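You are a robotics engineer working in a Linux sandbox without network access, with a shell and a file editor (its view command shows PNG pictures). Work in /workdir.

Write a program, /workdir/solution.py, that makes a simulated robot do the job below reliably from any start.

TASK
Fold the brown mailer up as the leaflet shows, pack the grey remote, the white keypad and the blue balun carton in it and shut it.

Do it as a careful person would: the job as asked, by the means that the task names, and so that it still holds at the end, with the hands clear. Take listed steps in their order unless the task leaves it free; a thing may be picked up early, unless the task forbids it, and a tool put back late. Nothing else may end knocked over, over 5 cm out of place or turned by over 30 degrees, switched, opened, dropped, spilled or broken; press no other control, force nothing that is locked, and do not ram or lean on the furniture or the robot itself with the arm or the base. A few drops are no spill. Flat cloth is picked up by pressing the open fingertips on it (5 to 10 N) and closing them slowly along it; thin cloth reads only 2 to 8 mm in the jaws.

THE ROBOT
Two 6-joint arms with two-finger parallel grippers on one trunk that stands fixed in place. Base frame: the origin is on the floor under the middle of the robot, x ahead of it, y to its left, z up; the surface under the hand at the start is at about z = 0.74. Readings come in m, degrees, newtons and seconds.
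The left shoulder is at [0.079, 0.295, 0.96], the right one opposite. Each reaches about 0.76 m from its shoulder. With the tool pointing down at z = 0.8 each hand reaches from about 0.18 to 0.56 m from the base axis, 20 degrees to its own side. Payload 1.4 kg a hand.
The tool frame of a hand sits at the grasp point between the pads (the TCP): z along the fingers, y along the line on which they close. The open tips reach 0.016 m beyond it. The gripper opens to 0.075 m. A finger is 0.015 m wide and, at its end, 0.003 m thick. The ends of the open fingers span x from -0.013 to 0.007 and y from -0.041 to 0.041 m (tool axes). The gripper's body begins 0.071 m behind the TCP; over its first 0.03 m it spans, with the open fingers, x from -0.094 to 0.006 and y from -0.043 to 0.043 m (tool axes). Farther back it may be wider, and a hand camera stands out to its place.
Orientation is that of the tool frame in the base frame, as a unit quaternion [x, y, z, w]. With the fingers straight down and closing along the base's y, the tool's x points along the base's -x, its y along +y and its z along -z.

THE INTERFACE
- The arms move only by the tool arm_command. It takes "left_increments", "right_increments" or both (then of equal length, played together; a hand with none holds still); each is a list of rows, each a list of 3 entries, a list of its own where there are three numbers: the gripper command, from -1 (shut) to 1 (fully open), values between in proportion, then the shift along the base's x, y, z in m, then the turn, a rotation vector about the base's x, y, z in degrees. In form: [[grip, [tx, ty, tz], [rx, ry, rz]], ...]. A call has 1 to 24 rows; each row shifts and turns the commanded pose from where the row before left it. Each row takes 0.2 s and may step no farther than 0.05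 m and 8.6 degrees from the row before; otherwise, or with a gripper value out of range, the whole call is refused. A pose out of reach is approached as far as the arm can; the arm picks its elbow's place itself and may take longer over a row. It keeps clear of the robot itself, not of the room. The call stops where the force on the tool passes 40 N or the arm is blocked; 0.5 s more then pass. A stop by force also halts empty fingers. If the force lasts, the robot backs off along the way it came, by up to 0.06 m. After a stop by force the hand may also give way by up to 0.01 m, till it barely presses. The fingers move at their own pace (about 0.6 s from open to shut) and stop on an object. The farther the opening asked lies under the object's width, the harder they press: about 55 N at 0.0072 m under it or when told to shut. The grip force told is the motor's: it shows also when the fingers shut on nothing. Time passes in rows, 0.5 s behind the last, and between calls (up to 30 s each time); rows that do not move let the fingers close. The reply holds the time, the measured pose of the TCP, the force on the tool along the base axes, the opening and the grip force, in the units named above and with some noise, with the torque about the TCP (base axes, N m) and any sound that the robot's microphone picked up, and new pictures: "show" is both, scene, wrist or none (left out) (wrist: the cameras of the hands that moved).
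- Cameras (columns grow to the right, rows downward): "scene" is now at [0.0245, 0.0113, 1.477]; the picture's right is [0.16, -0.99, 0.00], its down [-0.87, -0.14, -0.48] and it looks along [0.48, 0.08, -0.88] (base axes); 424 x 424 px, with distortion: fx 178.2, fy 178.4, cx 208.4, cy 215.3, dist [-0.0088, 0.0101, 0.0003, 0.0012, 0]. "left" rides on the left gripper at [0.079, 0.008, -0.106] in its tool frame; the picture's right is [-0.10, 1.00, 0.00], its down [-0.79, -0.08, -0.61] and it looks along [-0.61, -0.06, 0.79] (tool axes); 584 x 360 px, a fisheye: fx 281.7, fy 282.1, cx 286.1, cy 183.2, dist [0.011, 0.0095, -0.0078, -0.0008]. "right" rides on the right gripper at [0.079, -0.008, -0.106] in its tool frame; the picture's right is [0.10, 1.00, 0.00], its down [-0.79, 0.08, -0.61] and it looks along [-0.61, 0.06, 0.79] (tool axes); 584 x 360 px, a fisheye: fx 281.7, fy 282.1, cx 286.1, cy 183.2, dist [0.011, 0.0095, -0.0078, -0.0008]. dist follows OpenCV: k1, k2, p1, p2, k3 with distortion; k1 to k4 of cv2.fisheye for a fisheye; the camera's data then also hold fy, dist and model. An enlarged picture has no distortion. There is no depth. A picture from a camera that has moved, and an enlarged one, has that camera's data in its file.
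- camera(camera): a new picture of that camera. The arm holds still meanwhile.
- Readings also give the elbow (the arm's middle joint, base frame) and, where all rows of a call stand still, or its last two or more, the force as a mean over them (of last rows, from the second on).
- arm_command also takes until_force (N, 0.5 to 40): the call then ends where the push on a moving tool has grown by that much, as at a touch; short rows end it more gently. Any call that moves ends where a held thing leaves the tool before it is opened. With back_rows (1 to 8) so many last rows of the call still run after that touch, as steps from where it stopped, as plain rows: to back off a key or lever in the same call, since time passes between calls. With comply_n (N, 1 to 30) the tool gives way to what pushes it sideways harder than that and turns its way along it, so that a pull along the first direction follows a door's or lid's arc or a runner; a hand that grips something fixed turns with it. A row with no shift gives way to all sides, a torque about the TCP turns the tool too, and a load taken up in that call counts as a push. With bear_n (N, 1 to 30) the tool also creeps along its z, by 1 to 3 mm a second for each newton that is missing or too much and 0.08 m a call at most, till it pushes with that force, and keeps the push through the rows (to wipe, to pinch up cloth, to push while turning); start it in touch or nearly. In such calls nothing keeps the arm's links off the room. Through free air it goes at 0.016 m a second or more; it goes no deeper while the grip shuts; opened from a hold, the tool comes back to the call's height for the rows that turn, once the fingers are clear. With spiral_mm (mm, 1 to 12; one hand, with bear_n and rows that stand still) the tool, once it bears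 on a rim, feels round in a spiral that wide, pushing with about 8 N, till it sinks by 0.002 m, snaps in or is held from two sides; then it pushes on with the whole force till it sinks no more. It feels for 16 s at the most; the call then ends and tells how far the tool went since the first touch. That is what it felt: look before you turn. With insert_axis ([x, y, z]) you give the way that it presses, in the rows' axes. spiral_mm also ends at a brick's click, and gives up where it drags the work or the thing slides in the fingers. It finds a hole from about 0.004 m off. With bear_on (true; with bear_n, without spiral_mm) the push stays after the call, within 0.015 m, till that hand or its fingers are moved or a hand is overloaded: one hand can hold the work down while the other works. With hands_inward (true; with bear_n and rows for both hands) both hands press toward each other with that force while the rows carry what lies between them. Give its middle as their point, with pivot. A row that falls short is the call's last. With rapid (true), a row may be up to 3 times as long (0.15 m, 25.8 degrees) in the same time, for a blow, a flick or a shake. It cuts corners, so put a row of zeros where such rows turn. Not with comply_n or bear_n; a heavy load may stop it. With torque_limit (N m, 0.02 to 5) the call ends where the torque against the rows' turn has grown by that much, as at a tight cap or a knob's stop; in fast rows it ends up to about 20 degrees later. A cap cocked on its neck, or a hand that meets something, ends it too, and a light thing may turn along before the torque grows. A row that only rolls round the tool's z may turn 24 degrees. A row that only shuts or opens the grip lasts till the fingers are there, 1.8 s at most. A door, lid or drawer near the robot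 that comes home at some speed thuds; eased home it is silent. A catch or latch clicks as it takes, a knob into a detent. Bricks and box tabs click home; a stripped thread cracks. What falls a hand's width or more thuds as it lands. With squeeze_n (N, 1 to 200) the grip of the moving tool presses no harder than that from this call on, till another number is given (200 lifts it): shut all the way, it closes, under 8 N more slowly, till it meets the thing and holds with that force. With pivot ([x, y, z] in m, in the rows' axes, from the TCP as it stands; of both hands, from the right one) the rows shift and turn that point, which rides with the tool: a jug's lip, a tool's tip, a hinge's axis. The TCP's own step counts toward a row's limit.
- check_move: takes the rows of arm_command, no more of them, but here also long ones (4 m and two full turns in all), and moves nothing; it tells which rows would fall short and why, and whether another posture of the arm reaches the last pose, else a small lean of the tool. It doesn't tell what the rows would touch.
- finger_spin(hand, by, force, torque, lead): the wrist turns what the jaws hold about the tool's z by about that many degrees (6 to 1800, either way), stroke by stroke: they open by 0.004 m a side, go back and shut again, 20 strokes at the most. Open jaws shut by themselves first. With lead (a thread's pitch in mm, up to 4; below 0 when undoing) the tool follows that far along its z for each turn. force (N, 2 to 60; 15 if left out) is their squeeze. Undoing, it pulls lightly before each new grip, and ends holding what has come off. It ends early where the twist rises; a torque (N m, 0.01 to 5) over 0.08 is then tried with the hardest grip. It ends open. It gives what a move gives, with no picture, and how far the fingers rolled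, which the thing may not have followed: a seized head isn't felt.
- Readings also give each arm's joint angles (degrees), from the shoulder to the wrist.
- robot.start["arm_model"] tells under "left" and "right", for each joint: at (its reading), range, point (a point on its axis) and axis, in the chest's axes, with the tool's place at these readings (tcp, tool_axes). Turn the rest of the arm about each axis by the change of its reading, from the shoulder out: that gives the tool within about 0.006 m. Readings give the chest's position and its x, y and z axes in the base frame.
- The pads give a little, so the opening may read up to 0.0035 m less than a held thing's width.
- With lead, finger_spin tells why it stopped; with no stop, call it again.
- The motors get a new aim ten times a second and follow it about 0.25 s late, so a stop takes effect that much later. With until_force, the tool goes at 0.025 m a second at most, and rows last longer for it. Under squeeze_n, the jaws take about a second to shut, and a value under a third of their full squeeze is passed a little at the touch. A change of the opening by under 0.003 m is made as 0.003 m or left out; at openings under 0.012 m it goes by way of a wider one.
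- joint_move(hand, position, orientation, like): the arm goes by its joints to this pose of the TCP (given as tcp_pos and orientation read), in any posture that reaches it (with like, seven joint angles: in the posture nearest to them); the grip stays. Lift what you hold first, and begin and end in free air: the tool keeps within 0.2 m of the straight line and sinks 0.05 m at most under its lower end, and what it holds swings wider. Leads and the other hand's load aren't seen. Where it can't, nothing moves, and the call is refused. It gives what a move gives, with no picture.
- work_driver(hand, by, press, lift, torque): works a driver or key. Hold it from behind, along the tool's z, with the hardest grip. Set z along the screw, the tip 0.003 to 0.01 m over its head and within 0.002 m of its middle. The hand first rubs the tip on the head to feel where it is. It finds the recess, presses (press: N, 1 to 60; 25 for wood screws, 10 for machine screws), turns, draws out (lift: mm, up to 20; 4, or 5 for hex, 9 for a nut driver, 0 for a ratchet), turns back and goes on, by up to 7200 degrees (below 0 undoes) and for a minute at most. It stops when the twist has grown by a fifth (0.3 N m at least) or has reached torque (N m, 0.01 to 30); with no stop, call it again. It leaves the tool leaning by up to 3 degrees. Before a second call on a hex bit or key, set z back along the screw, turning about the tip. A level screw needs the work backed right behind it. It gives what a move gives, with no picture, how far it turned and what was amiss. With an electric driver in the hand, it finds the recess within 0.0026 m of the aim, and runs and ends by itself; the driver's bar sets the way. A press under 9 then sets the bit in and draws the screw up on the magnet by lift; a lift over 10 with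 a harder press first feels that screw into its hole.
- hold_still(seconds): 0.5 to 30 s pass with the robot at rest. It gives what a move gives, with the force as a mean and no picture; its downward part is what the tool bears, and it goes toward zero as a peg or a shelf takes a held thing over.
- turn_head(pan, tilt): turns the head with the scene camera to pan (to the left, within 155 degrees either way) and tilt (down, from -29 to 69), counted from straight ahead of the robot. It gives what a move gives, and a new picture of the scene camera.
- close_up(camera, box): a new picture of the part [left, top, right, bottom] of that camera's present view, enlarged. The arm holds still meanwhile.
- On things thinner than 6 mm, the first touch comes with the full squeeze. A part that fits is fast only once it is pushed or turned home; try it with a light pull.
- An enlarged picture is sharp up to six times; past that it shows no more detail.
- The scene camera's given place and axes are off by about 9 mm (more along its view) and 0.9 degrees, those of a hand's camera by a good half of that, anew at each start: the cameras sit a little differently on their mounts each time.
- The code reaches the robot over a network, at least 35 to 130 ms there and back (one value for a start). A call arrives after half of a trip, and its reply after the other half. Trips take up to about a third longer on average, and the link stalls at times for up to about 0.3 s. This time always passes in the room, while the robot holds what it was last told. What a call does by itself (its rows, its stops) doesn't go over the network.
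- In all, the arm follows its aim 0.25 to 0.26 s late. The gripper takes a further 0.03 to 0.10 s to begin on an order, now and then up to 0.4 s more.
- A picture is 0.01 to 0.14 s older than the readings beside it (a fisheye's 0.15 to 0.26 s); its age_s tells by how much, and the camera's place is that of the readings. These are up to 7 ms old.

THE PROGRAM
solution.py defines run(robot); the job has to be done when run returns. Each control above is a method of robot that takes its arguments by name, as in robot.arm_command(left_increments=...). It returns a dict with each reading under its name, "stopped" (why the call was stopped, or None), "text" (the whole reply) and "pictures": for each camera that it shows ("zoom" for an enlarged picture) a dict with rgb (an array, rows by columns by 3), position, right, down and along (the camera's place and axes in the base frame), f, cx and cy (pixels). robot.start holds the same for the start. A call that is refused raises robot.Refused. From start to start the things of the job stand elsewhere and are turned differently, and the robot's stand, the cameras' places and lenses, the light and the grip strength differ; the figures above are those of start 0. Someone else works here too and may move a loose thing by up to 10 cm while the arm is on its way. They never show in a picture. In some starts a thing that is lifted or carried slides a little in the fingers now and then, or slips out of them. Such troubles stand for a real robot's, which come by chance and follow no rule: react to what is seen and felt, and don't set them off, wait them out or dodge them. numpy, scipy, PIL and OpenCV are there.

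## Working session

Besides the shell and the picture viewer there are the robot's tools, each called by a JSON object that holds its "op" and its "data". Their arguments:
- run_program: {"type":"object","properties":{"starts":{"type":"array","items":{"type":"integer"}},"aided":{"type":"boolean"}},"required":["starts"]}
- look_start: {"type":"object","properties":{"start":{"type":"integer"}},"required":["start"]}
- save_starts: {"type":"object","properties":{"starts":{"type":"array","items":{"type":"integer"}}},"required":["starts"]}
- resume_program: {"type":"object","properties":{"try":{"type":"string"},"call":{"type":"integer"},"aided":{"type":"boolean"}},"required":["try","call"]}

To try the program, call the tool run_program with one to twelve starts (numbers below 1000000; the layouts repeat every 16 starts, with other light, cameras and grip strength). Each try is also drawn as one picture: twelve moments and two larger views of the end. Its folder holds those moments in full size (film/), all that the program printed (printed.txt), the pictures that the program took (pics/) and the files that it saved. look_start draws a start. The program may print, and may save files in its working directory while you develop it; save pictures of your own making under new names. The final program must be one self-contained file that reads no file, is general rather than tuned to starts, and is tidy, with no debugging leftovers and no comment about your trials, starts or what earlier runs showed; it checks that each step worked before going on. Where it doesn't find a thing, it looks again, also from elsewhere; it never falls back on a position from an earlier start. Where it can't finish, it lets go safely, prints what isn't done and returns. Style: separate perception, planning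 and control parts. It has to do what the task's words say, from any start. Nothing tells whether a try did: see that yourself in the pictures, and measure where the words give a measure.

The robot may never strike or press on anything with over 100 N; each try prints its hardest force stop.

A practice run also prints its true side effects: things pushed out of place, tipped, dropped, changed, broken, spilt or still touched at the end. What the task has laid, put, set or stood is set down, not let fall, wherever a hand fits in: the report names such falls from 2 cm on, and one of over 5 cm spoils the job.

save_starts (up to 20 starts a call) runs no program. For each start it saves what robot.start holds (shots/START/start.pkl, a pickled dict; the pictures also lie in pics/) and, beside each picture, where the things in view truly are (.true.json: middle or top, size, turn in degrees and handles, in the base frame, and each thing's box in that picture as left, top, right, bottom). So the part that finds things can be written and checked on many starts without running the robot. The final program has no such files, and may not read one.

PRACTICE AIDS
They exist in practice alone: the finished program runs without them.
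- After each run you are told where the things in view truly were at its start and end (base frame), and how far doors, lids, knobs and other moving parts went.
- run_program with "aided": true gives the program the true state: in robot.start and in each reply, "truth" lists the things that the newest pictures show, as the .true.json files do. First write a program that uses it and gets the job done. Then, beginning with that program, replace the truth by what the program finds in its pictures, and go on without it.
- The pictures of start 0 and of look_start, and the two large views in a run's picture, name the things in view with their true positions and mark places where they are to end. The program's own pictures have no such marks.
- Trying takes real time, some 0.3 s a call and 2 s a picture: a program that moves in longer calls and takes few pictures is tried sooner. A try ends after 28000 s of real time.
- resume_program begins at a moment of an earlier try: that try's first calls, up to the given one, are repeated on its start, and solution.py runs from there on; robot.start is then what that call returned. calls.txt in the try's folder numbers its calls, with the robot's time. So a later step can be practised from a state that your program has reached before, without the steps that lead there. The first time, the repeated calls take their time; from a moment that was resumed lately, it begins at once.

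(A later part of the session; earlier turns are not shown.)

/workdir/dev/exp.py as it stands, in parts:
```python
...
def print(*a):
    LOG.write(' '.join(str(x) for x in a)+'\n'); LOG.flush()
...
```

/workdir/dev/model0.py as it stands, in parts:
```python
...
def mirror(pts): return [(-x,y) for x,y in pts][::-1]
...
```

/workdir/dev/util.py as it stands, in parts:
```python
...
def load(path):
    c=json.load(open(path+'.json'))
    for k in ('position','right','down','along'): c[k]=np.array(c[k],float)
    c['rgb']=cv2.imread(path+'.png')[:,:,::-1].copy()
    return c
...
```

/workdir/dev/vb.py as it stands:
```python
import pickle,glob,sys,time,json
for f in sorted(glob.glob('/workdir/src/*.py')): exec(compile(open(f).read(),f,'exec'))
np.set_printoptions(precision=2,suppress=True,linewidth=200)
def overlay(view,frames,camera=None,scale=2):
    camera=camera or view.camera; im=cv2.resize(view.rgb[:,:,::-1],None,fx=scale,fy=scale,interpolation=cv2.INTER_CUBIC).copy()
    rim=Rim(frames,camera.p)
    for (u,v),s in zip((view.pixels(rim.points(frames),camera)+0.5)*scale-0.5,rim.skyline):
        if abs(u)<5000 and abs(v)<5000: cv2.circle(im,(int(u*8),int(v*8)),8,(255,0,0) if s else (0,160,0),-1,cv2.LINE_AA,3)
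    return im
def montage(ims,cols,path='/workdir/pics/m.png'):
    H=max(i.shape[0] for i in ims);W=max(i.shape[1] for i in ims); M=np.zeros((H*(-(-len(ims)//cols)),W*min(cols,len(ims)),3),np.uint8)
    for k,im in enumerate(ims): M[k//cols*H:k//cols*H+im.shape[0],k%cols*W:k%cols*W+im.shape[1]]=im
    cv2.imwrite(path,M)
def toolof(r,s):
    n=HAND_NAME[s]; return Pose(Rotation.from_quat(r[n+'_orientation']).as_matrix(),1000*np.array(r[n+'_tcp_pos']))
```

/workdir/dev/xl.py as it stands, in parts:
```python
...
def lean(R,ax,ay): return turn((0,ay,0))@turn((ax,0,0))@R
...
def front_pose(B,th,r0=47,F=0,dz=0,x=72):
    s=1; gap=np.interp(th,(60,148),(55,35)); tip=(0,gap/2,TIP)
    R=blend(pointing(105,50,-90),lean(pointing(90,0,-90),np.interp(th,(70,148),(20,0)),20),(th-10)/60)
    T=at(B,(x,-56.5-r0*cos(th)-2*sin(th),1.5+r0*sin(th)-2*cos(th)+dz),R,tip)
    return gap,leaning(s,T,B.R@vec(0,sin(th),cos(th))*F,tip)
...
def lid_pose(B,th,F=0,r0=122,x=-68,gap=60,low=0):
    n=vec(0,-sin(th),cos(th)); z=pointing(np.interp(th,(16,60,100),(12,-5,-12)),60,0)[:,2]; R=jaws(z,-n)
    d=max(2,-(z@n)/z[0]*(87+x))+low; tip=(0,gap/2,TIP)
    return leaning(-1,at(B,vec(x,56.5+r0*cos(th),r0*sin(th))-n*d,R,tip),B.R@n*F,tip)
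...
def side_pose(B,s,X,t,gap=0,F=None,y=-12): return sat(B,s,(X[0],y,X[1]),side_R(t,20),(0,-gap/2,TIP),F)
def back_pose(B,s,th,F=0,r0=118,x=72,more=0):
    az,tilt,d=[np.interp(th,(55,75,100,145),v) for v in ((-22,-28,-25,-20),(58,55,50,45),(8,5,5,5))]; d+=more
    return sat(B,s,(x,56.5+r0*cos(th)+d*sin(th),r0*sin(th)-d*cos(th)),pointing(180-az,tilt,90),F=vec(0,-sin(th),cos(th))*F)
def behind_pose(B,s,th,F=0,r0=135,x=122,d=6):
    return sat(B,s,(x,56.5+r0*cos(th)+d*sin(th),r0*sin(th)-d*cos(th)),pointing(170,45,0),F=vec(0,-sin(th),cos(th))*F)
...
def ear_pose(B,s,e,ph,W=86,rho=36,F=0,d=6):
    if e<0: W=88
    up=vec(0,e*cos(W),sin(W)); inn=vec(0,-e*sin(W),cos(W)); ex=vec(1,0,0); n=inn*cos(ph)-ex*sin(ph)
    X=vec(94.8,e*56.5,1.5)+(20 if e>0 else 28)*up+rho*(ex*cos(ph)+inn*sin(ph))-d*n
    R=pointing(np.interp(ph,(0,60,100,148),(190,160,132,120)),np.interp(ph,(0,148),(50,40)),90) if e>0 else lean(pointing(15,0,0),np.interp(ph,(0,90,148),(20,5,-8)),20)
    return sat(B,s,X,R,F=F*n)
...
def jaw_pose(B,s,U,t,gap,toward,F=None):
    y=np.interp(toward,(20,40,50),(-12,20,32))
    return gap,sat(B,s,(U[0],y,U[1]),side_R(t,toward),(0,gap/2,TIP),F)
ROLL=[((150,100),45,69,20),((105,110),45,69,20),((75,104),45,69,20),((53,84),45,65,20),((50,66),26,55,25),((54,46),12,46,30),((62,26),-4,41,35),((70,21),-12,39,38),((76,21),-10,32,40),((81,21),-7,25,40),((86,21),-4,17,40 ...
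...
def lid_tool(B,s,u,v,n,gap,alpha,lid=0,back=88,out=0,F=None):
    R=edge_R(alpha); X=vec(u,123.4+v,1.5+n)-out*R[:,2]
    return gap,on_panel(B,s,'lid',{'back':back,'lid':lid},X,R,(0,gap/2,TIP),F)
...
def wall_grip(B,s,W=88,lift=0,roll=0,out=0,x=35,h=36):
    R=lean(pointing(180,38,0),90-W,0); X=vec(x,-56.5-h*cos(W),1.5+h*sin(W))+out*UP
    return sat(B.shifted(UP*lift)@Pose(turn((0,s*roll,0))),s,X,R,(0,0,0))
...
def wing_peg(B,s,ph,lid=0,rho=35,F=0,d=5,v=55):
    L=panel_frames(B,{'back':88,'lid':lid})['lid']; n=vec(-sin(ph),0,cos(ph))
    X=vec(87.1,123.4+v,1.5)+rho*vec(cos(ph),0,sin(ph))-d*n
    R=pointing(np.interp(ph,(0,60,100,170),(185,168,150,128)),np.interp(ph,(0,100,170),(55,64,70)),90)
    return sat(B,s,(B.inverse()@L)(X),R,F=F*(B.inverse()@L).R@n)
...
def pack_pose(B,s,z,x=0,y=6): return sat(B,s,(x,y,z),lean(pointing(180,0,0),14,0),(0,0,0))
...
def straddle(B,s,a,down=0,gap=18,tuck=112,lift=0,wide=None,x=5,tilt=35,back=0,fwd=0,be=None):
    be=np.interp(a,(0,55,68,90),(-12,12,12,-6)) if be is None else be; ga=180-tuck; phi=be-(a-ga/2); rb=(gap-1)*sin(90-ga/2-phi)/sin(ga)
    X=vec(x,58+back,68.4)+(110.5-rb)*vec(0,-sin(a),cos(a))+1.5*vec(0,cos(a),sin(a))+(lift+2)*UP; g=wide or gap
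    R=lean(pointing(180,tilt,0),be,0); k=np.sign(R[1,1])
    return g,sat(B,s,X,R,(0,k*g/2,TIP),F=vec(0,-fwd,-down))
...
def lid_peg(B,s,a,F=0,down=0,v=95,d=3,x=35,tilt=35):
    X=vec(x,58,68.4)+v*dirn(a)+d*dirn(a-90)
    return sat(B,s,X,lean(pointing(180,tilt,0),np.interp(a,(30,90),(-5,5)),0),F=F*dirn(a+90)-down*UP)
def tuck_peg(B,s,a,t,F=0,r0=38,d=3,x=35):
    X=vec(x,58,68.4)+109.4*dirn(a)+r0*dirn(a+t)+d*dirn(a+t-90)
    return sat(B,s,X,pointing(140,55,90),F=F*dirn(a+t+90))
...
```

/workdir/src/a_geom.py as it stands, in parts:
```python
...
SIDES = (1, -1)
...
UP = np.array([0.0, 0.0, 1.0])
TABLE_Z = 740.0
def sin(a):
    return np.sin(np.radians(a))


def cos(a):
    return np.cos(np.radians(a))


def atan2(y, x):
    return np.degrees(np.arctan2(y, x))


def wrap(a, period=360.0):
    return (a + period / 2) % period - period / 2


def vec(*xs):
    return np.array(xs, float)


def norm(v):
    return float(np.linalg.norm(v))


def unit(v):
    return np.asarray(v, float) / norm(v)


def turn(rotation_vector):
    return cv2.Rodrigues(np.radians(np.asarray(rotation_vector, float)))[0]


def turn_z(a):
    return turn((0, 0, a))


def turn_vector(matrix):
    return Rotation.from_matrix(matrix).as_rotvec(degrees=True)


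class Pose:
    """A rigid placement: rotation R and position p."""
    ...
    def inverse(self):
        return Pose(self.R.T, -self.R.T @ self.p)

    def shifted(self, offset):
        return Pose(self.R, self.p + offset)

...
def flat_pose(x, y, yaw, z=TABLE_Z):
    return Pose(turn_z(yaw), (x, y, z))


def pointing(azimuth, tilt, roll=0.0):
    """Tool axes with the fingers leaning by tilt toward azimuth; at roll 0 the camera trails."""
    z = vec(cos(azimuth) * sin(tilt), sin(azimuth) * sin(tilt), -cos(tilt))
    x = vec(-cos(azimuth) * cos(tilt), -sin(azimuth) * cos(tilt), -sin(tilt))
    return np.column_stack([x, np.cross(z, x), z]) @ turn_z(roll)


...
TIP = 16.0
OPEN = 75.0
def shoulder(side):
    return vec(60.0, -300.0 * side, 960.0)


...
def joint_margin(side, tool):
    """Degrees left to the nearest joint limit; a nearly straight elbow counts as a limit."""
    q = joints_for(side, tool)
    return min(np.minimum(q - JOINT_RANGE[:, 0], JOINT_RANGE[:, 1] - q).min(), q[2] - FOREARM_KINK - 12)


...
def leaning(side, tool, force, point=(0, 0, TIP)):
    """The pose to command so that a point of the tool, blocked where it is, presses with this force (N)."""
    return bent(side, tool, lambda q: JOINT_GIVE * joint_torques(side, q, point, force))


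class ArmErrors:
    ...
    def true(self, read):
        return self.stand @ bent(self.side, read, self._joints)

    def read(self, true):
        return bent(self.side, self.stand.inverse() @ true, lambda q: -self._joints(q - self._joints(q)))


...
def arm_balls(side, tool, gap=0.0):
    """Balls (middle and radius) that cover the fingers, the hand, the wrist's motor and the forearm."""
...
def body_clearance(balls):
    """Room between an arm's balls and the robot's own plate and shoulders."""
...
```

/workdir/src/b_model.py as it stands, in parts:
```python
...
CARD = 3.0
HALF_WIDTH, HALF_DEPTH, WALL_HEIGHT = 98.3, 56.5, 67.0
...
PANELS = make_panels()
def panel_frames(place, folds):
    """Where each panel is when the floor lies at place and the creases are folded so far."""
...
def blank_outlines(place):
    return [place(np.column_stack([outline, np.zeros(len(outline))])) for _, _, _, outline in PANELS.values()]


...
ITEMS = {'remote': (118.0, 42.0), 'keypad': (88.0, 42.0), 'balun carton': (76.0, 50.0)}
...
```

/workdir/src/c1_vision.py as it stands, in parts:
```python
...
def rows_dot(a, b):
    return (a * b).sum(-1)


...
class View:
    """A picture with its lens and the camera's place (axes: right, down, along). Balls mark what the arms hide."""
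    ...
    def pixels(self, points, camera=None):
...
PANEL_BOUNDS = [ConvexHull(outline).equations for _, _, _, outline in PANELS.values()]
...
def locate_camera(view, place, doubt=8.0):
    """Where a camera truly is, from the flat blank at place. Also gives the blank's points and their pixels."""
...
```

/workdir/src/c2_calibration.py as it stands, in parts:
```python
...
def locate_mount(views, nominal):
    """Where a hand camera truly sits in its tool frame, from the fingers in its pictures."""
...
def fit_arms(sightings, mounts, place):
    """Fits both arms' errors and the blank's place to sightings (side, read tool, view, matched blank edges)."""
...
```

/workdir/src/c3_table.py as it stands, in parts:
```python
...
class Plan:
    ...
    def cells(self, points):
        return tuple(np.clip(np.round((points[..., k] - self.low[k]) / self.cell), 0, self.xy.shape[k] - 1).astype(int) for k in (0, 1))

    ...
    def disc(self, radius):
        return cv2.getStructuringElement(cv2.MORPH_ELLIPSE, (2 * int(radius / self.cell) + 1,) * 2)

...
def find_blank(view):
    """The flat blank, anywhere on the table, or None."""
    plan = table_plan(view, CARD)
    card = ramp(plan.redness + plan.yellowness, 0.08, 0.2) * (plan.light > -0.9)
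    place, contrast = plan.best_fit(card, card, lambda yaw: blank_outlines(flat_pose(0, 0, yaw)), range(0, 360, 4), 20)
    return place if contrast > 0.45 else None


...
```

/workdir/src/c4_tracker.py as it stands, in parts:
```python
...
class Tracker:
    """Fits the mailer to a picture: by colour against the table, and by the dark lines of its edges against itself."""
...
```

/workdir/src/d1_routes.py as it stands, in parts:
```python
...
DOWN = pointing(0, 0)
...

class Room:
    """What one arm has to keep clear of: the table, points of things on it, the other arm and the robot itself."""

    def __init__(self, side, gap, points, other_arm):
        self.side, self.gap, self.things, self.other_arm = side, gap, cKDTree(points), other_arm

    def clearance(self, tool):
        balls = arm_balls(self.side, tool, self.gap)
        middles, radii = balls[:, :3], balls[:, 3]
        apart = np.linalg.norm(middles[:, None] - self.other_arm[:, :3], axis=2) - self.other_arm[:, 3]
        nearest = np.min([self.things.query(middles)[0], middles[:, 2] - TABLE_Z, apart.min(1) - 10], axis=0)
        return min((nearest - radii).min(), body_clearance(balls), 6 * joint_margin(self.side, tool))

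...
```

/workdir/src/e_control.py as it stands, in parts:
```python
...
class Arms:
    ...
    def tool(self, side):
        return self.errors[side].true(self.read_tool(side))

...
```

View /workdir/runs/090_start8/film.png

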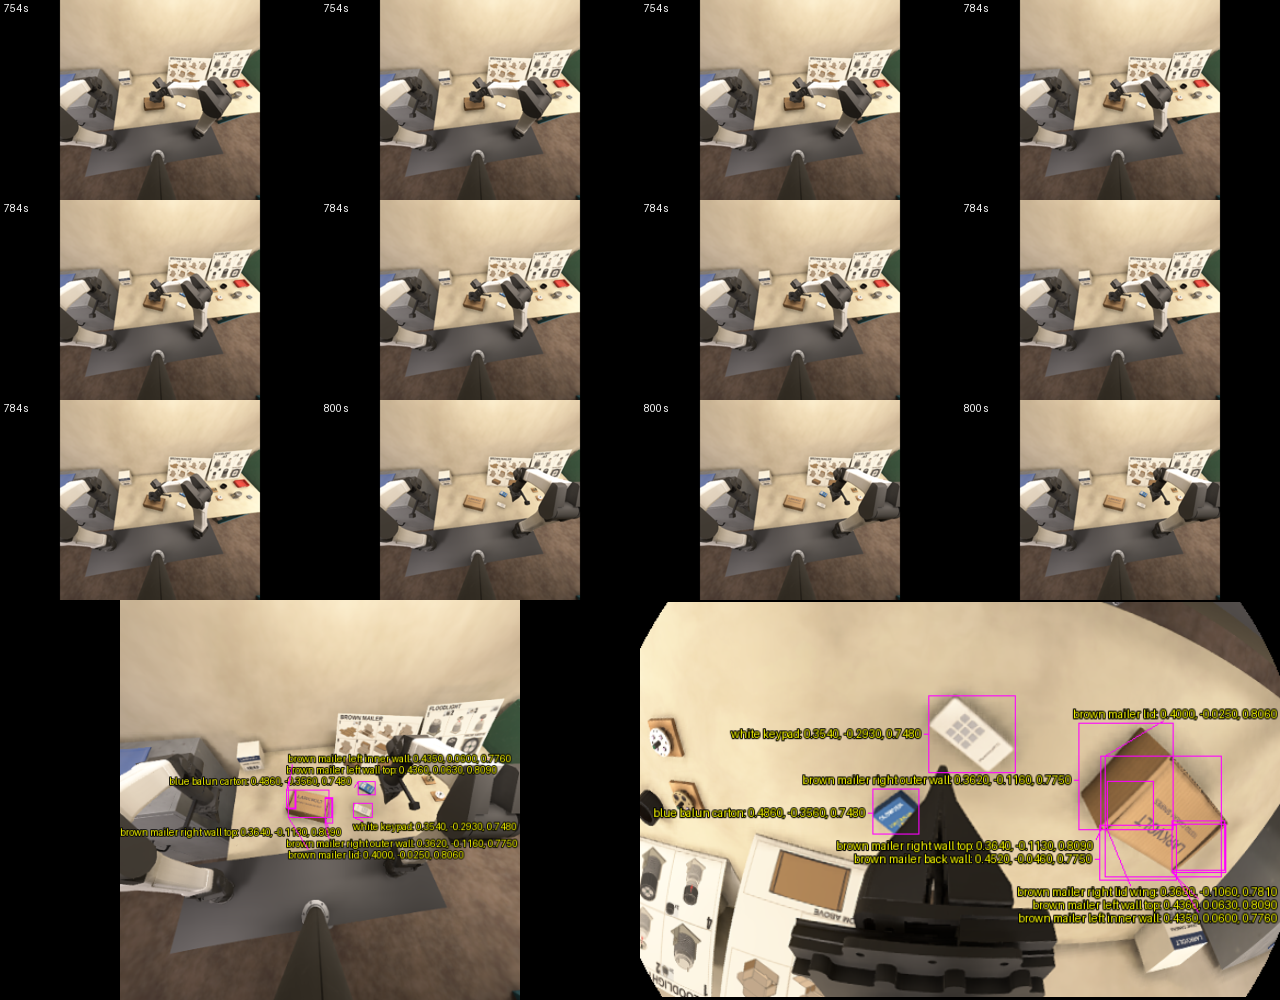

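```bash
cd /workdir; cat > src/d2_table_moves.py <<'E'


# ---------------------------------------------------------------------------
# Planning: moving the blank and the items about the table
# ---------------------------------------------------------------------------

WALLS_PLACE = flat_pose(446, 15, -66)
SIDES_PLACE = flat_pose(400, -10, -90)
TURNING_POINT = vec(390, 30, TABLE_Z)
BLANK_MIDDLE = vec(0, 20, 0)
FINGERTIP = vec(0, 0, TIP)


def packing_place(front_edge):
    return flat_pose(np.clip(front_edge + 80, 385, 410), -10, -90)


def blank_is_placed(place):
    return norm(WALLS_PLACE.p - place.p) < 14 and abs(wrap(WALLS_PLACE.yaw - place.yaw)) < 4


def drag_stroke(place):
    """Shift and turn for the blank's next stroke. Wide turns are made in the middle of the table, where there is room."""
    swing, middle = wrap(WALLS_PLACE.yaw - place.yaw), place(BLANK_MIDDLE)
    shift = (TURNING_POINT if abs(swing) > 35 else WALLS_PLACE(BLANK_MIDDLE)) - middle
    if abs(swing) > 35 and norm(shift) > 70:
        swing = 0.0
    share = 1 / max(1, np.hypot(norm(shift) / 85, swing / 33))
    return share * shift * (1, 1, 0), share * swing


def dragged(place, shift, swing):
    middle = place(BLANK_MIDDLE)
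    return Pose(turn_z(swing), middle + shift) @ place.shifted(-middle)


def on_card(points):
    """Whether all these points of the mailer's frame lie well on the flat blank."""
    round_them = (points[:, None, :2] + 14 * np.array([(1, 0), (-1, 0), (0, 1), (0, -1)])).reshape(-1, 2)
    return np.any([(round_them @ bounds[:, :2].T + bounds[:, 2]).max(1) < 3 for bounds in PANEL_BOUNDS], 0).all()


def pressing_path(side, points):
    """Poses that take the shut fingertips through points, as upright as the arm allows, and how much room that leaves."""
    heading = atan2(*(points[-1] - shoulder(side))[1::-1])
    options = []
    for tilt in (0, 12, 24, 36, 48, -12):
        R = pointing(heading, tilt, 0.6 * heading * -1) if tilt else DOWN
        poses = [Pose(R, point - R @ FINGERTIP) for point in points]
        room = min(min(2 * joint_margin(side, pose), body_clearance(arm_balls(side, pose))) for pose in poses)
        options.append((poses, min(room, 25) - 0.2 * abs(tilt)))
    return max(options, key=lambda option: option[1])


def drag_paths(place, shift, swing, gain):
    """Each hand's path for a stroke. The fingers slip on the card, so they go farther than the blank by gain."""
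    options, times = [], 0.5 + gain * np.linspace(-0.5, 0.5, 4)
    for offset in (0, -35, 35, -70, 70):
        paths, room = {}, []
        for side in SIDES:
            arm = vec(offset, -85 * side, CARD)
            points = [place(BLANK_MIDDLE) + t * shift + turn_z(swing * (t - 0.5)) @ arm for t in times]
            ends = [place.inverse()(points[0]), dragged(place, shift, swing).inverse()(points[-1])]
            paths[side], own = pressing_path(side, points)
            room.append(own - 50 * (not on_card(np.array(ends))))
        options.append((paths, min(room) - 0.05 * abs(offset)))
    return max(options, key=lambda option: option[1])[0]


def work_area(plan, place):
    """The cells of the table's plan that the mailer and the hands need, from the blank's present place on."""
    def patch(at, left, right, near, far):
        return at([(left, near, 0), (right, near, 0), (right, far, 0), (left, far, 0)])

    outlines = blank_outlines(place) + blank_outlines(WALLS_PLACE)
    while not blank_is_placed(place):
        place = dragged(place, *(part / 2 for part in drag_stroke(place)))
        outlines += blank_outlines(place)
    outlines += [patch(WALLS_PLACE, 45, 85, -150, -120), patch(WALLS_PLACE, -190, -140, 160, 190),
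                 patch(SIDES_PLACE, -275, 275, -50, 50), patch(SIDES_PLACE, -150, 150, -100, 100)]
    area = np.zeros(plan.light.shape, np.uint8)
    for outline in outlines:
        cv2.fillConvexPoly(area, np.round((outline[:, :2] - plan.low) / plan.cell).astype(np.int32)[:, ::-1].copy(), 1)
    return cv2.dilate(area, plan.disc(26)) > 0


def footprint(item, margin=0.0):
    """Points of an item's outline and inside, in its own frame."""
    length, width = np.array(ITEMS[item]) / 2 + margin
    return np.array([(x, y, 0) for x in np.linspace(-length, length, 9) for y in np.linspace(-width, width, 5)])


def grips(pitches):
    """Tool poses in an item's frame that take it across its width, with the fingertips just over what it lies on."""
    for pitch in pitches:
        for flip in (0, 180):
            R = turn_z(flip) @ turn((0, pitch, 0)) @ DOWN
            yield Pose(R, 9.5 * UP - R @ (0, 0, TIP - 5)), pitch


def grip_room(room, tool):
    """How easily an arm comes down to a pose at an item; under 0 it cannot."""
    return min(room.clearance(tool.shifted(45 * UP)) - 4, 4 * joint_margin(room.side, tool), 2 * body_clearance(arm_balls(room.side, tool, OPEN)),
               4 * joint_margin(room.side, tool.shifted(90 * UP)), 20)


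def best_grip(room, place, pitches=(0,)):
    """The best grip on an item at place, or None."""
    score, grip = max(((grip_room(room, place @ grip) - 0.25 * abs(pitch), grip) for grip, pitch in grips(pitches)), key=lambda pair: pair[0])
    return grip if score > 4 else None


def stowing_place(rooms, grip, item, plan, allowed, near):
    """A place for an item within the allowed cells where the first arm can put it down and the last can take it again."""
    space = cv2.distanceTransform(allowed.astype(np.uint8), cv2.DIST_L2, 5) * plan.cell
    middles, options = plan.xy[::3, ::3][allowed[::3, ::3]], []
    for yaw in range(0, 360, 15):
        points = middles[:, None] + (footprint(item) @ turn_z(yaw).T)[:, :2]
        clear = space[plan.cells(points)].min(1)
        scores = 6 * np.minimum(clear, 16) - np.linalg.norm(middles - near, axis=1)
        options += [(score, *middle, yaw) for score, middle in zip(scores[clear > 4], middles[clear > 4])]
    for _, x, y, yaw in sorted(options, reverse=True)[:1500]:
        place = flat_pose(x, y, yaw)
        if joint_margin(rooms[0].side, place @ grip) > 6 and grip_room(rooms[0], place @ grip) > 14 and best_grip(rooms[-1], place):
            return place
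    return None
E
python3 - <<'E'
import re
p='/workdir/src/d1_routes.py'; t=open(p).read()
t=t.replace('''class Room:''','''def aside_pose(side):
    return Pose(DOWN, (240, -480 * side, 960))


def mailer_points(place, folds):
    """Points all over the mailer."""
    points = []
    for frame, bounds, (_, _, _, outline) in zip(panel_frames(place, folds).values(), PANEL_BOUNDS, PANELS.values()):
        grid = np.stack(np.meshgrid(*(np.linspace(a, b, 2 + int((b - a) / 12)) for a, b in zip(outline.min(0), outline.max(0)))), -1).reshape(-1, 2)
        grid = np.vstack([grid[(grid @ bounds[:, :2].T + bounds[:, 2]).max(1) < 0.1], outline])
        points.append(frame(np.column_stack([grid, np.full(len(grid), CARD / 2)])))
    return np.vstack(points)


def fence_points(plan, free):
    """Whatever stands behind the free part of the table may be tall: points of a fence along there."""
    columns = [j for j in range(0, free.shape[1], 4) if free[:, j].sum() * plan.cell > 200]
    feet = [plan.xy[np.flatnonzero(free[:, j])[-1], j] for j in columns]
    return np.array([(max(x, 620), y, z) for x, y in feet for z in np.arange(TABLE_Z, TABLE_Z + 300, 20)])


class Room:''')
open(p,'w').write(t)
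E
cat > dev/w9.py <<'E'
exec(open('/workdir/dev/vb.py').read())
ims=[]
TN={'remote':'grey remote','keypad':'white keypad','balun carton':'blue balun carton'}
print(sorted(glob.glob('runs/091_*'))[:3], glob.glob('runs/09[1-9]*'))
E
python3 dev/w9.py; ls shots | head -60 | tr '\n' ' '; ls shots/0 shots/0/pics; head -c 700 shots/0/pics/*scene.true.json
```

```text
['runs/091_start16', 'runs/091_start17', 'runs/091_start18'] ['runs/091_start20', 'runs/091_start19', 'runs/091_start22', 'runs/091_start17', 'runs/091_start23', 'runs/091_start21', 'runs/091_start18', 'runs/091_start16']
0 1 10 11 12 13 14 15 16 17 18 19 2 20 21 22 23 24 25 26 27 28 29 3 30 31 32 33 34 35 36 37 38 39 4 40 41 42 43 44 45 46 47 48 49 5 50 51 52 53 54 55 6 7 8 9 shots/0:
pics
start.pkl

shots/0/pics:
000_left.json
000_left.png
000_left.true.json
000_right.json
000_right.png
000_right.true.json
000_scene.json
000_scene.png
000_scene.true.json
{"time_s": 0.0, "things": [{"name": "brown mailer", "centre": [0.393, 0.149, 0.741], "size": [0.196, 0.113, 0.003], "yaw": -92.0, "tilt": 0, "foot_top_z": [0.74, 0.743], "box": [166, 205, 213, 233]}, {"name": "grey remote", "centre": [0.303, 0.374, 0.748], "size": [0.042, 0.118, 0.016], "yaw": -168.0, "tilt": 0, "foot_top_z": [0.74, 0.756], "box": [122, 223, 150, 235]}, {"name": "brown mailer inside", "top": [0.397, 0.148, 0.743], "size": [0.152, 0.086], "yaw": -92.0}, {"name": "white keypad", "centre": [0.37, -0.263, 0.748], "size": [0.042, 0.088, 0.016], "yaw": -90.0, "tilt": 0, "foot_top_z": [0.74, 0.756], "box": [277, 224, 288, 245]}, {"name": "blue balun carton", "centre": [0.577, -0.22
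```

```bash
cd /workdir; cat > src/d3_fold_poses.py <<'E'


# ---------------------------------------------------------------------------
# Planning: the hands' poses at the mailer. They are given for the right hand; the left one's are their mirror images.
# A force (N) is what the finger is to press with: the soft arm is aimed that much beyond the card.
# ---------------------------------------------------------------------------

def leaned(R, to_front, to_right):
    return turn((0, to_right, 0)) @ turn((to_front, 0, 0)) @ R


def blended(first, second, share):
    return turn(np.clip(share, 0, 1) * turn_vector(second @ first.T)) @ first


def spoke(angle):
    """A direction in the mailer's y-z plane: up at 0, toward the front at 90."""
    return vec(0, -sin(angle), cos(angle))


LID_HINGE, LID_LENGTH = vec(0, 58, 68.4), 109.4
HOLDS = {'back panel': ((15, 92), leaned(pointing(150, 0), 0, 25), 26),
         'floor, clear of the front': ((45, 18), leaned(pointing(110, 0), 0, 15), 28),
         'floor, clear of the lid': ((30, -8), leaned(pointing(180, 0), 10, 8), 24),
         'side flap': ((185, 0), leaned(pointing(90, 0), 18, 20), 24)}
ROLL_PATH = [(150, 100, 45, 69, 20), (105, 110, 45, 69, 20), (75, 104, 45, 69, 20), (53, 84, 45, 65, 20), (50, 66, 26, 55, 25),
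             (54, 46, 12, 46, 30), (62, 26, -4, 41, 35), (70, 21, -12, 39, 38), (76, 21, -10, 32, 40), (81, 21, -7, 25, 40),
             (86, 21, -4, 17, 40), (89, 21, 0, 12, 40)]


class Poses:
    def __init__(self, side, place, folds):
        self.side, self.place, self.folds = side, place, folds
        self.mirror = vec(side, 1, 1)
        self.lid = panel_frames(place, folds)['lid']

    def tip(self, jaw):
        return vec(0, jaw * self.side, TIP)

    def where(self, tool, jaw=0.0, frame=None):
        """The place of a fingertip, in the terms of at()."""
        return self.mirror * (frame or self.place).inverse()(tool(self.tip(jaw)))

    def at(self, point, R, jaw=0.0, force=None, frame=None):
        """The pose that puts the tip of the finger that stands at jaw on the tool's y on a point."""
        frame, R = frame or self.place, self.mirror[:, None] * R * (1, self.side, 1)
        tool = frame @ Pose(R, self.mirror * point - R @ self.tip(jaw))
        return tool if force is None else leaning(self.side, tool, frame.R @ (self.mirror * force), self.tip(jaw))

    def peel(self, point, tilt, force=None):
        """One of the open fingers against the front edge of the blank."""
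        return self.at(point, leaned(pointing(90, tilt, -90), 0, 8), OPEN / 2, force)

    def front(self, angle, radius=47, force=0, rise=0, x=72):
        """Opening and pose with one finger under the front wall and the other over it."""
        gap = np.interp(angle, (60, 148), (55, 35))
        R = blended(pointing(105, 50, -90), leaned(pointing(90, 0, -90), np.interp(angle, (70, 148), (20, 0)), 20), (angle - 10) / 60)
        push = spoke(-angle)
        point = vec(x, -HALF_DEPTH, 1.5 + rise) + radius * spoke(90 - angle) - 2 * push
        return gap, self.at(point, R, gap / 2, force * push)

    def under_lid(self, angle, force=0, x=68, lower=0):
        """The open fingers round the lid's edge while the back wall rises."""
        push, z = spoke(angle), pointing(180 - np.interp(angle, (16, 60, 100), (12, -5, -12)), 60)[:, 2]
        y = unit(push - z * (push @ z))
        below = max(2, z @ push / z[0] * (87 - x)) + lower
        point = vec(x, HALF_DEPTH, 0) + 122 * spoke(angle - 90) - below * push
        return self.at(point, np.column_stack([np.cross(y, z), y, z]), -30, force * push)

    def behind_lid(self, angle, force=0, x=72, off=0):
        """The shut fingers behind the lid while the back wall is bent on past upright."""
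        azimuth, tilt, behind = (np.interp(angle, (55, 75, 100, 145), values)
                                 for values in ((202, 208, 205, 200), (58, 55, 50, 45), (8, 5, 5, 5)))
        point = vec(x, HALF_DEPTH, 0) + 118 * spoke(angle - 90) - (behind + off) * spoke(angle)
        return self.at(point, pointing(azimuth, tilt, 90), force=force * spoke(angle))

    def behind_wing(self, angle, force=0, x=122, off=6):
        """The shut fingers behind the flat wing, to set the back wall upright."""
        point = vec(x, HALF_DEPTH, 0) + 135 * spoke(angle - 90) - off * spoke(angle)
        return self.at(point, pointing(170, 45), force=force * spoke(angle))

    def front_wall(self, angle=89, rise=0, x=35):
        """The fingers astride the front wall."""
        R = leaned(pointing(180, 38), 90 - angle, 0)
        return self.at(vec(x, -HALF_DEPTH, 1.5 + rise) + 36 * spoke(90 - angle) + TIP * R[:, 2], R)

    def tipped(self, angle):
        """The mailer's place when this hand rolls it onto its own side's edge, so that the other side lifts."""
        edge = Pose(None, (self.side * HALF_WIDTH, 0, 0))
        return self.place @ edge @ Pose(turn((0, self.side * angle, 0))) @ edge.inverse()

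    def ear(self, wall, angle, force=0, radius=36, off=6):
        """The shut fingers behind the ear of the front or back wall."""
        end, upright, height = (1, 86, 20) if wall == 'back' else (-1, 88, 28)
        up, inward, right = vec(0, end * cos(upright), sin(upright)), vec(0, -end * sin(upright), cos(upright)), vec(1, 0, 0)
        push = inward * cos(angle) - right * sin(angle)
        point = vec(94.8, end * HALF_DEPTH, 1.5) + height * up + radius * (right * cos(angle) + inward * sin(angle)) - off * push
        if wall == 'back':
            R = pointing(np.interp(angle, (0, 60, 100, 148), (190, 160, 132, 120)), np.interp(angle, (0, 148), (50, 40)), 90)
        else:
            R = leaned(pointing(15, 0), np.interp(angle, (0, 90, 148), (20, 5, -8)), 20)
        return self.at(point, R, force=force * push)

    def flap(self, x, z, to_right=50, force=None):
        """The shut fingers at the side flap."""
        return self.at(vec(x, -12, z), leaned(pointing(90, 0), 20, to_right), force=force)

    def outer_wall(self, angle, force=3):
        push = vec(-sin(angle), 0, cos(angle))
        return self.flap(HALF_WIDTH + 52 * cos(angle) + 4 * sin(angle), 1.5 + 52 * sin(angle) - 3 * cos(angle), force=force * push)

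    def roll(self, x, z, to_right, gap, to_front, force=None):
        """Opening and pose with the inner finger on the side flap, to roll it over the ears."""
        point = vec(x, np.interp(to_front, (20, 40, 50), (-12, 20, 32)), z)
        return gap, self.at(point, leaned(pointing(90, 0), to_front, to_right), gap / 2, force)

    def packing(self, z, x=0, y=6):
        """The hand with an item lengthwise over the mailer; it leans away from the upright lid."""
        R = leaned(pointing(180, 0), 14, 0)
        return self.at(vec(x, y, z) + TIP * R[:, 2], R)

    def lid_edge(self, x, along, inward, gap, slant, out=0, force=None):
        """Opening and pose with the fingers in the lid's plane, astride it; along and inward count from its hinge."""
        z, across = vec(-sin(slant), -cos(slant), 0), vec(cos(slant), -sin(slant), 0)
        point = vec(x, 123.4 + along, 1.5 + inward) - out * z
        return gap, self.at(point, np.column_stack([across, np.cross(z, across), z]), gap / 2, force, self.lid)

    def tuck(self, angle, force):
        push = spoke(angle)
        _, along, inward = 48 * spoke(angle - 90) - 2 * push
        return self.lid_edge(25, LID_LENGTH + along, inward, 56, 50, force=force * push)

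    def wing(self, angle, force=0, radius=35, off=5):
        """The shut fingers behind the lid's wing."""
        lid, push = self.place.inverse() @ self.lid, vec(-sin(angle), 0, cos(angle))
        point = vec(87.1, 178.4, 1.5) + radius * vec(cos(angle), 0, sin(angle)) - off * push
        R = pointing(np.interp(angle, (0, 60, 100, 170), (185, 168, 150, 128)), np.interp(angle, (0, 100, 170), (55, 64, 70)), 90)
        return self.at(lid(point), R, force=force * lid.R @ push)

    def lid_corner(self, angle, down=0, forward=0, gap=18, rise=0, behind=0, to_front=None):
        """Opening and pose with the fingers astride the corner of lid and tuck, as the lid comes down."""
        to_front = np.interp(angle, (0, 55, 68, 90), (-12, 12, 12, -6)) if to_front is None else to_front
        from_corner = 17 * sin(90 - to_front + angle - 68) / sin(68)
        point = LID_HINGE + (5, behind, rise + 2) + (110.5 - from_corner) * spoke(angle) + 1.5 * spoke(angle - 90)
        R = leaned(pointing(180, 35), to_front, 0)
        return gap, self.at(point, R, np.sign(R[1, 1]) * gap / 2, vec(0, -forward, -down))

    def on_lid(self, angle, force=0, down=0, along=62, off=3):
        """The shut fingers on the outside of the lid."""
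        point = LID_HINGE + along * spoke(angle) + off * spoke(angle - 90)
        R = leaned(pointing(180, 30), np.interp(angle, (30, 90), (-5, 5)), 0)
        return self.at(point, R, force=force * spoke(angle + 90) - down * UP)

    def on_tuck(self, lid, tuck, force=0, off=3):
        """The shut fingers on the outside of the tuck."""
        point = LID_HINGE + LID_LENGTH * spoke(lid) + 40 * spoke(lid + tuck) + off * spoke(lid + tuck - 90)
        return self.at(point, pointing(140, 55, 90), force=force * spoke(lid + tuck + 90))
E
cat > dev/w10.py <<'E'
exec(open('/workdir/dev/vb.py').read()); _Room=Room
exec(open('/workdir/dev/xl.py').read())
B=flat_pose(400,-10,-80)
def cmp(n,a,b):
    a=a[1] if isinstance(a,tuple) else a; b=b[1] if isinstance(b,tuple) else b
    e=max(norm(a.p-b.p),norm(turn_vector(a.R@b.R.T)))
    if e>0.05: print(n,a.p-b.p,turn_vector(a.R@b.R.T))
for s in SIDES:
    P=Poses(s,B,{'back':88,'lid':5})
    for th in (20,70,130):
        if s>0: cmp('front',P.front(th,40,5,3),front_pose(B,th,40,5,3))
        if s<0: cmp('lid',P.under_lid(th,2,100,4),lid_pose(B,th,2,x=-100,low=4))
        cmp('back',P.behind_lid(th,2,off=3),back_pose(B,s,th,2,more=3)); cmp('bw',P.behind_wing(th,1),behind_pose(B,s,th,1))
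        cmp('wall',P.front_wall(th,20),wall_grip(B,s,th,out=20))
        for e,w in ((1,'back'),(-1,'front')): cmp('ear',P.ear(w,th,2),ear_pose(B,s,e,th,F=2))
        cmp('flap',P.flap(200,th),side_pose(B,s,(200,th),50)); cmp('wing',P.wing(th,3),wing_peg(B,s,th,5,F=3))
        cmp('straddle',P.lid_corner(th/2,5,2),straddle(B,s,th/2,5,fwd=2)); cmp('peg',P.on_lid(th/2,3,2),lid_peg(B,s,th/2,3,2,v=62,x=0,tilt=30)); cmp('tp',P.on_tuck(50,th,3),tuck_peg(B,s,50,th,3,r0=40,x=0))
        cmp('tuck',P.tuck(th,8),lid_tool(B,s,25,109.4+48*cos(th)+2*sin(th),48*sin(th)-2*cos(th),56,50,5,F=8*vec(0,-sin(th),cos(th))))
    for a,b in zip(ROLL_PATH,ROLL): cmp('roll',P.roll(*a),jaw_pose(B,s,*b))
    cmp('pack',P.packing(50,3,4),pack_pose(B,s,50,3,4)); cmp('tip',P.tipped(7),tipped(B,-s,7))
P=Poses(-1,B,{}); (x,y),R,F=HOLDS['back panel']; cmp('h',P.at(vec(x,y,0),R),at(B,(-15,92,0),lean(pointing(30,0,0),0,-25)))
(x,y),R,F=HOLDS['floor, clear of the front']; cmp('h',P.at(vec(x,y,0),R),at(B,(-45,18,0),lean(pointing(70,0,0),0,-15)))
R=lean(pointing(90,7,-90),0,8); print(np.sign(R[:,1]@vec(0,1,0))*-1)
E
python3 dev/w10.py
```

```text
1.0
```

```bash
cd /workdir; grep -l fit_arms dev/w*.py; cat > dev/w11.py <<'E'
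exec(open('/workdir/dev/vb.py').read())
for d in sorted(glob.glob('runs/091_*')):
    try: C=pickle.load(open(d+'/cal.pkl','rb'))
    except Exception as e: print(d,e); continue
    t0=time.time(); v=View(C['blank']); place=find_blank(View(C['wide']))
    place,folds,q=Tracker(v).fit(place,[dict.fromkeys(FOLD_NAMES,0.0)],{})
    place=flat_pose(*place.p[:2],place.yaw)
    S=[];M={}
    for s in SIDES:
        own=[c for c in C['cal'] if c['side']==s]; views=[View(c['pic']) for c in own]; M[s]=locate_mount(views,Pose(*C['mounts'][s]))
        for c,w in zip(own,views):
            T=toolof(c['r'],s); w.camera=T@M[s]; S.append((s,T,w,locate_camera(w,place)[1]))
    arms,P,err=fit_arms(S,M,place)
    each=[np.median(np.abs(rows_dot(w.pixels(P(m[0]),arms[s].true(T)@M[s])-m[1],m[2]))) for s,T,w,m in S]
    cam,_=locate_camera(v,P); cor=v.camera.inverse()@cam; t=C['truth']['brown mailer']
    print(d[-7:],'q%.2f'%q,'err %.2f'%err,np.array(each).round(1),[len(m[3][0]) for m in S],P.p[:2]-1000*np.array(t['centre'][:2]),round(P.yaw-t['yaw'],1),cor.p.round(),turn_vector(cor.R).round(1),'%.0fs'%(time.time()-t0))
E
python3 dev/w11.py
```

```text
start16 q0.94 err 0.44 [0.6 0.5 0.3 0.7 0.3 0.4 0.5 0.5 0.4 0.4 0.6 0.4] [242, 223, 253, 189, 214, 251, 262, 222, 235, 241, 263, 240] [-2.25  6.79] 1.1 [-15.   1.  -4.] [ 0.2 -1.  -1.4] 3s
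start17 q0.93 err 0.46 [0.6 0.6 0.3 0.5 0.4 0.3 0.7 0.4 0.5 0.4 0.5 0.5] [275, 257, 218, 233, 211, 257, 232, 255, 245, 274, 244, 289] [-4.21  1.19] -0.3 [ 2.  6. 12.] [-0.1  0.5  0.6] 3s
start18 q0.86 err 0.52 [0.3 0.4 0.5 0.6 0.8 0.6 0.6 0.6 0.5 0.4 0.6 0.5] [246, 223, 232, 220, 172, 189, 251, 185, 195, 169, 211, 189] [-4.9  10.44] 1.9 [ 6. -2. 25.] [ 0.6 -1.2 -1.6] 3s
runs/091_start19 [Errno 2] No such file or directory: 'runs/091_start19/cal.pkl'
start20 q0.82 err 0.45 [0.5 0.5 0.7 0.6 0.4 0.4 0.4 0.4 0.3 0.7 0.5 0.5] [220, 194, 200, 138, 166, 208, 248, 229, 243, 175, 199, 187] [-6.52  0.77] -1.3 [-1. 14. 12.] [0.5 1.  1.8] 3s
start21 q0.93 err 0.54 [0.5 0.5 0.9 0.9 0.4 0.6 0.5 0.4 0.6 0.6 0.5 0.5] [228, 240, 250, 242, 237, 196, 250, 257, 262, 256, 281, 233] [-2.52 -3.9 ] -1.0 [-2.  4.  7.] [-0.4  0.9  0.7] 3s
runs/091_start22 [Errno 2] No such file or directory: 'runs/091_start22/cal.pkl'
runs/091_start23 [Errno 2] No such file or directory: 'runs/091_start23/cal.pkl'
```

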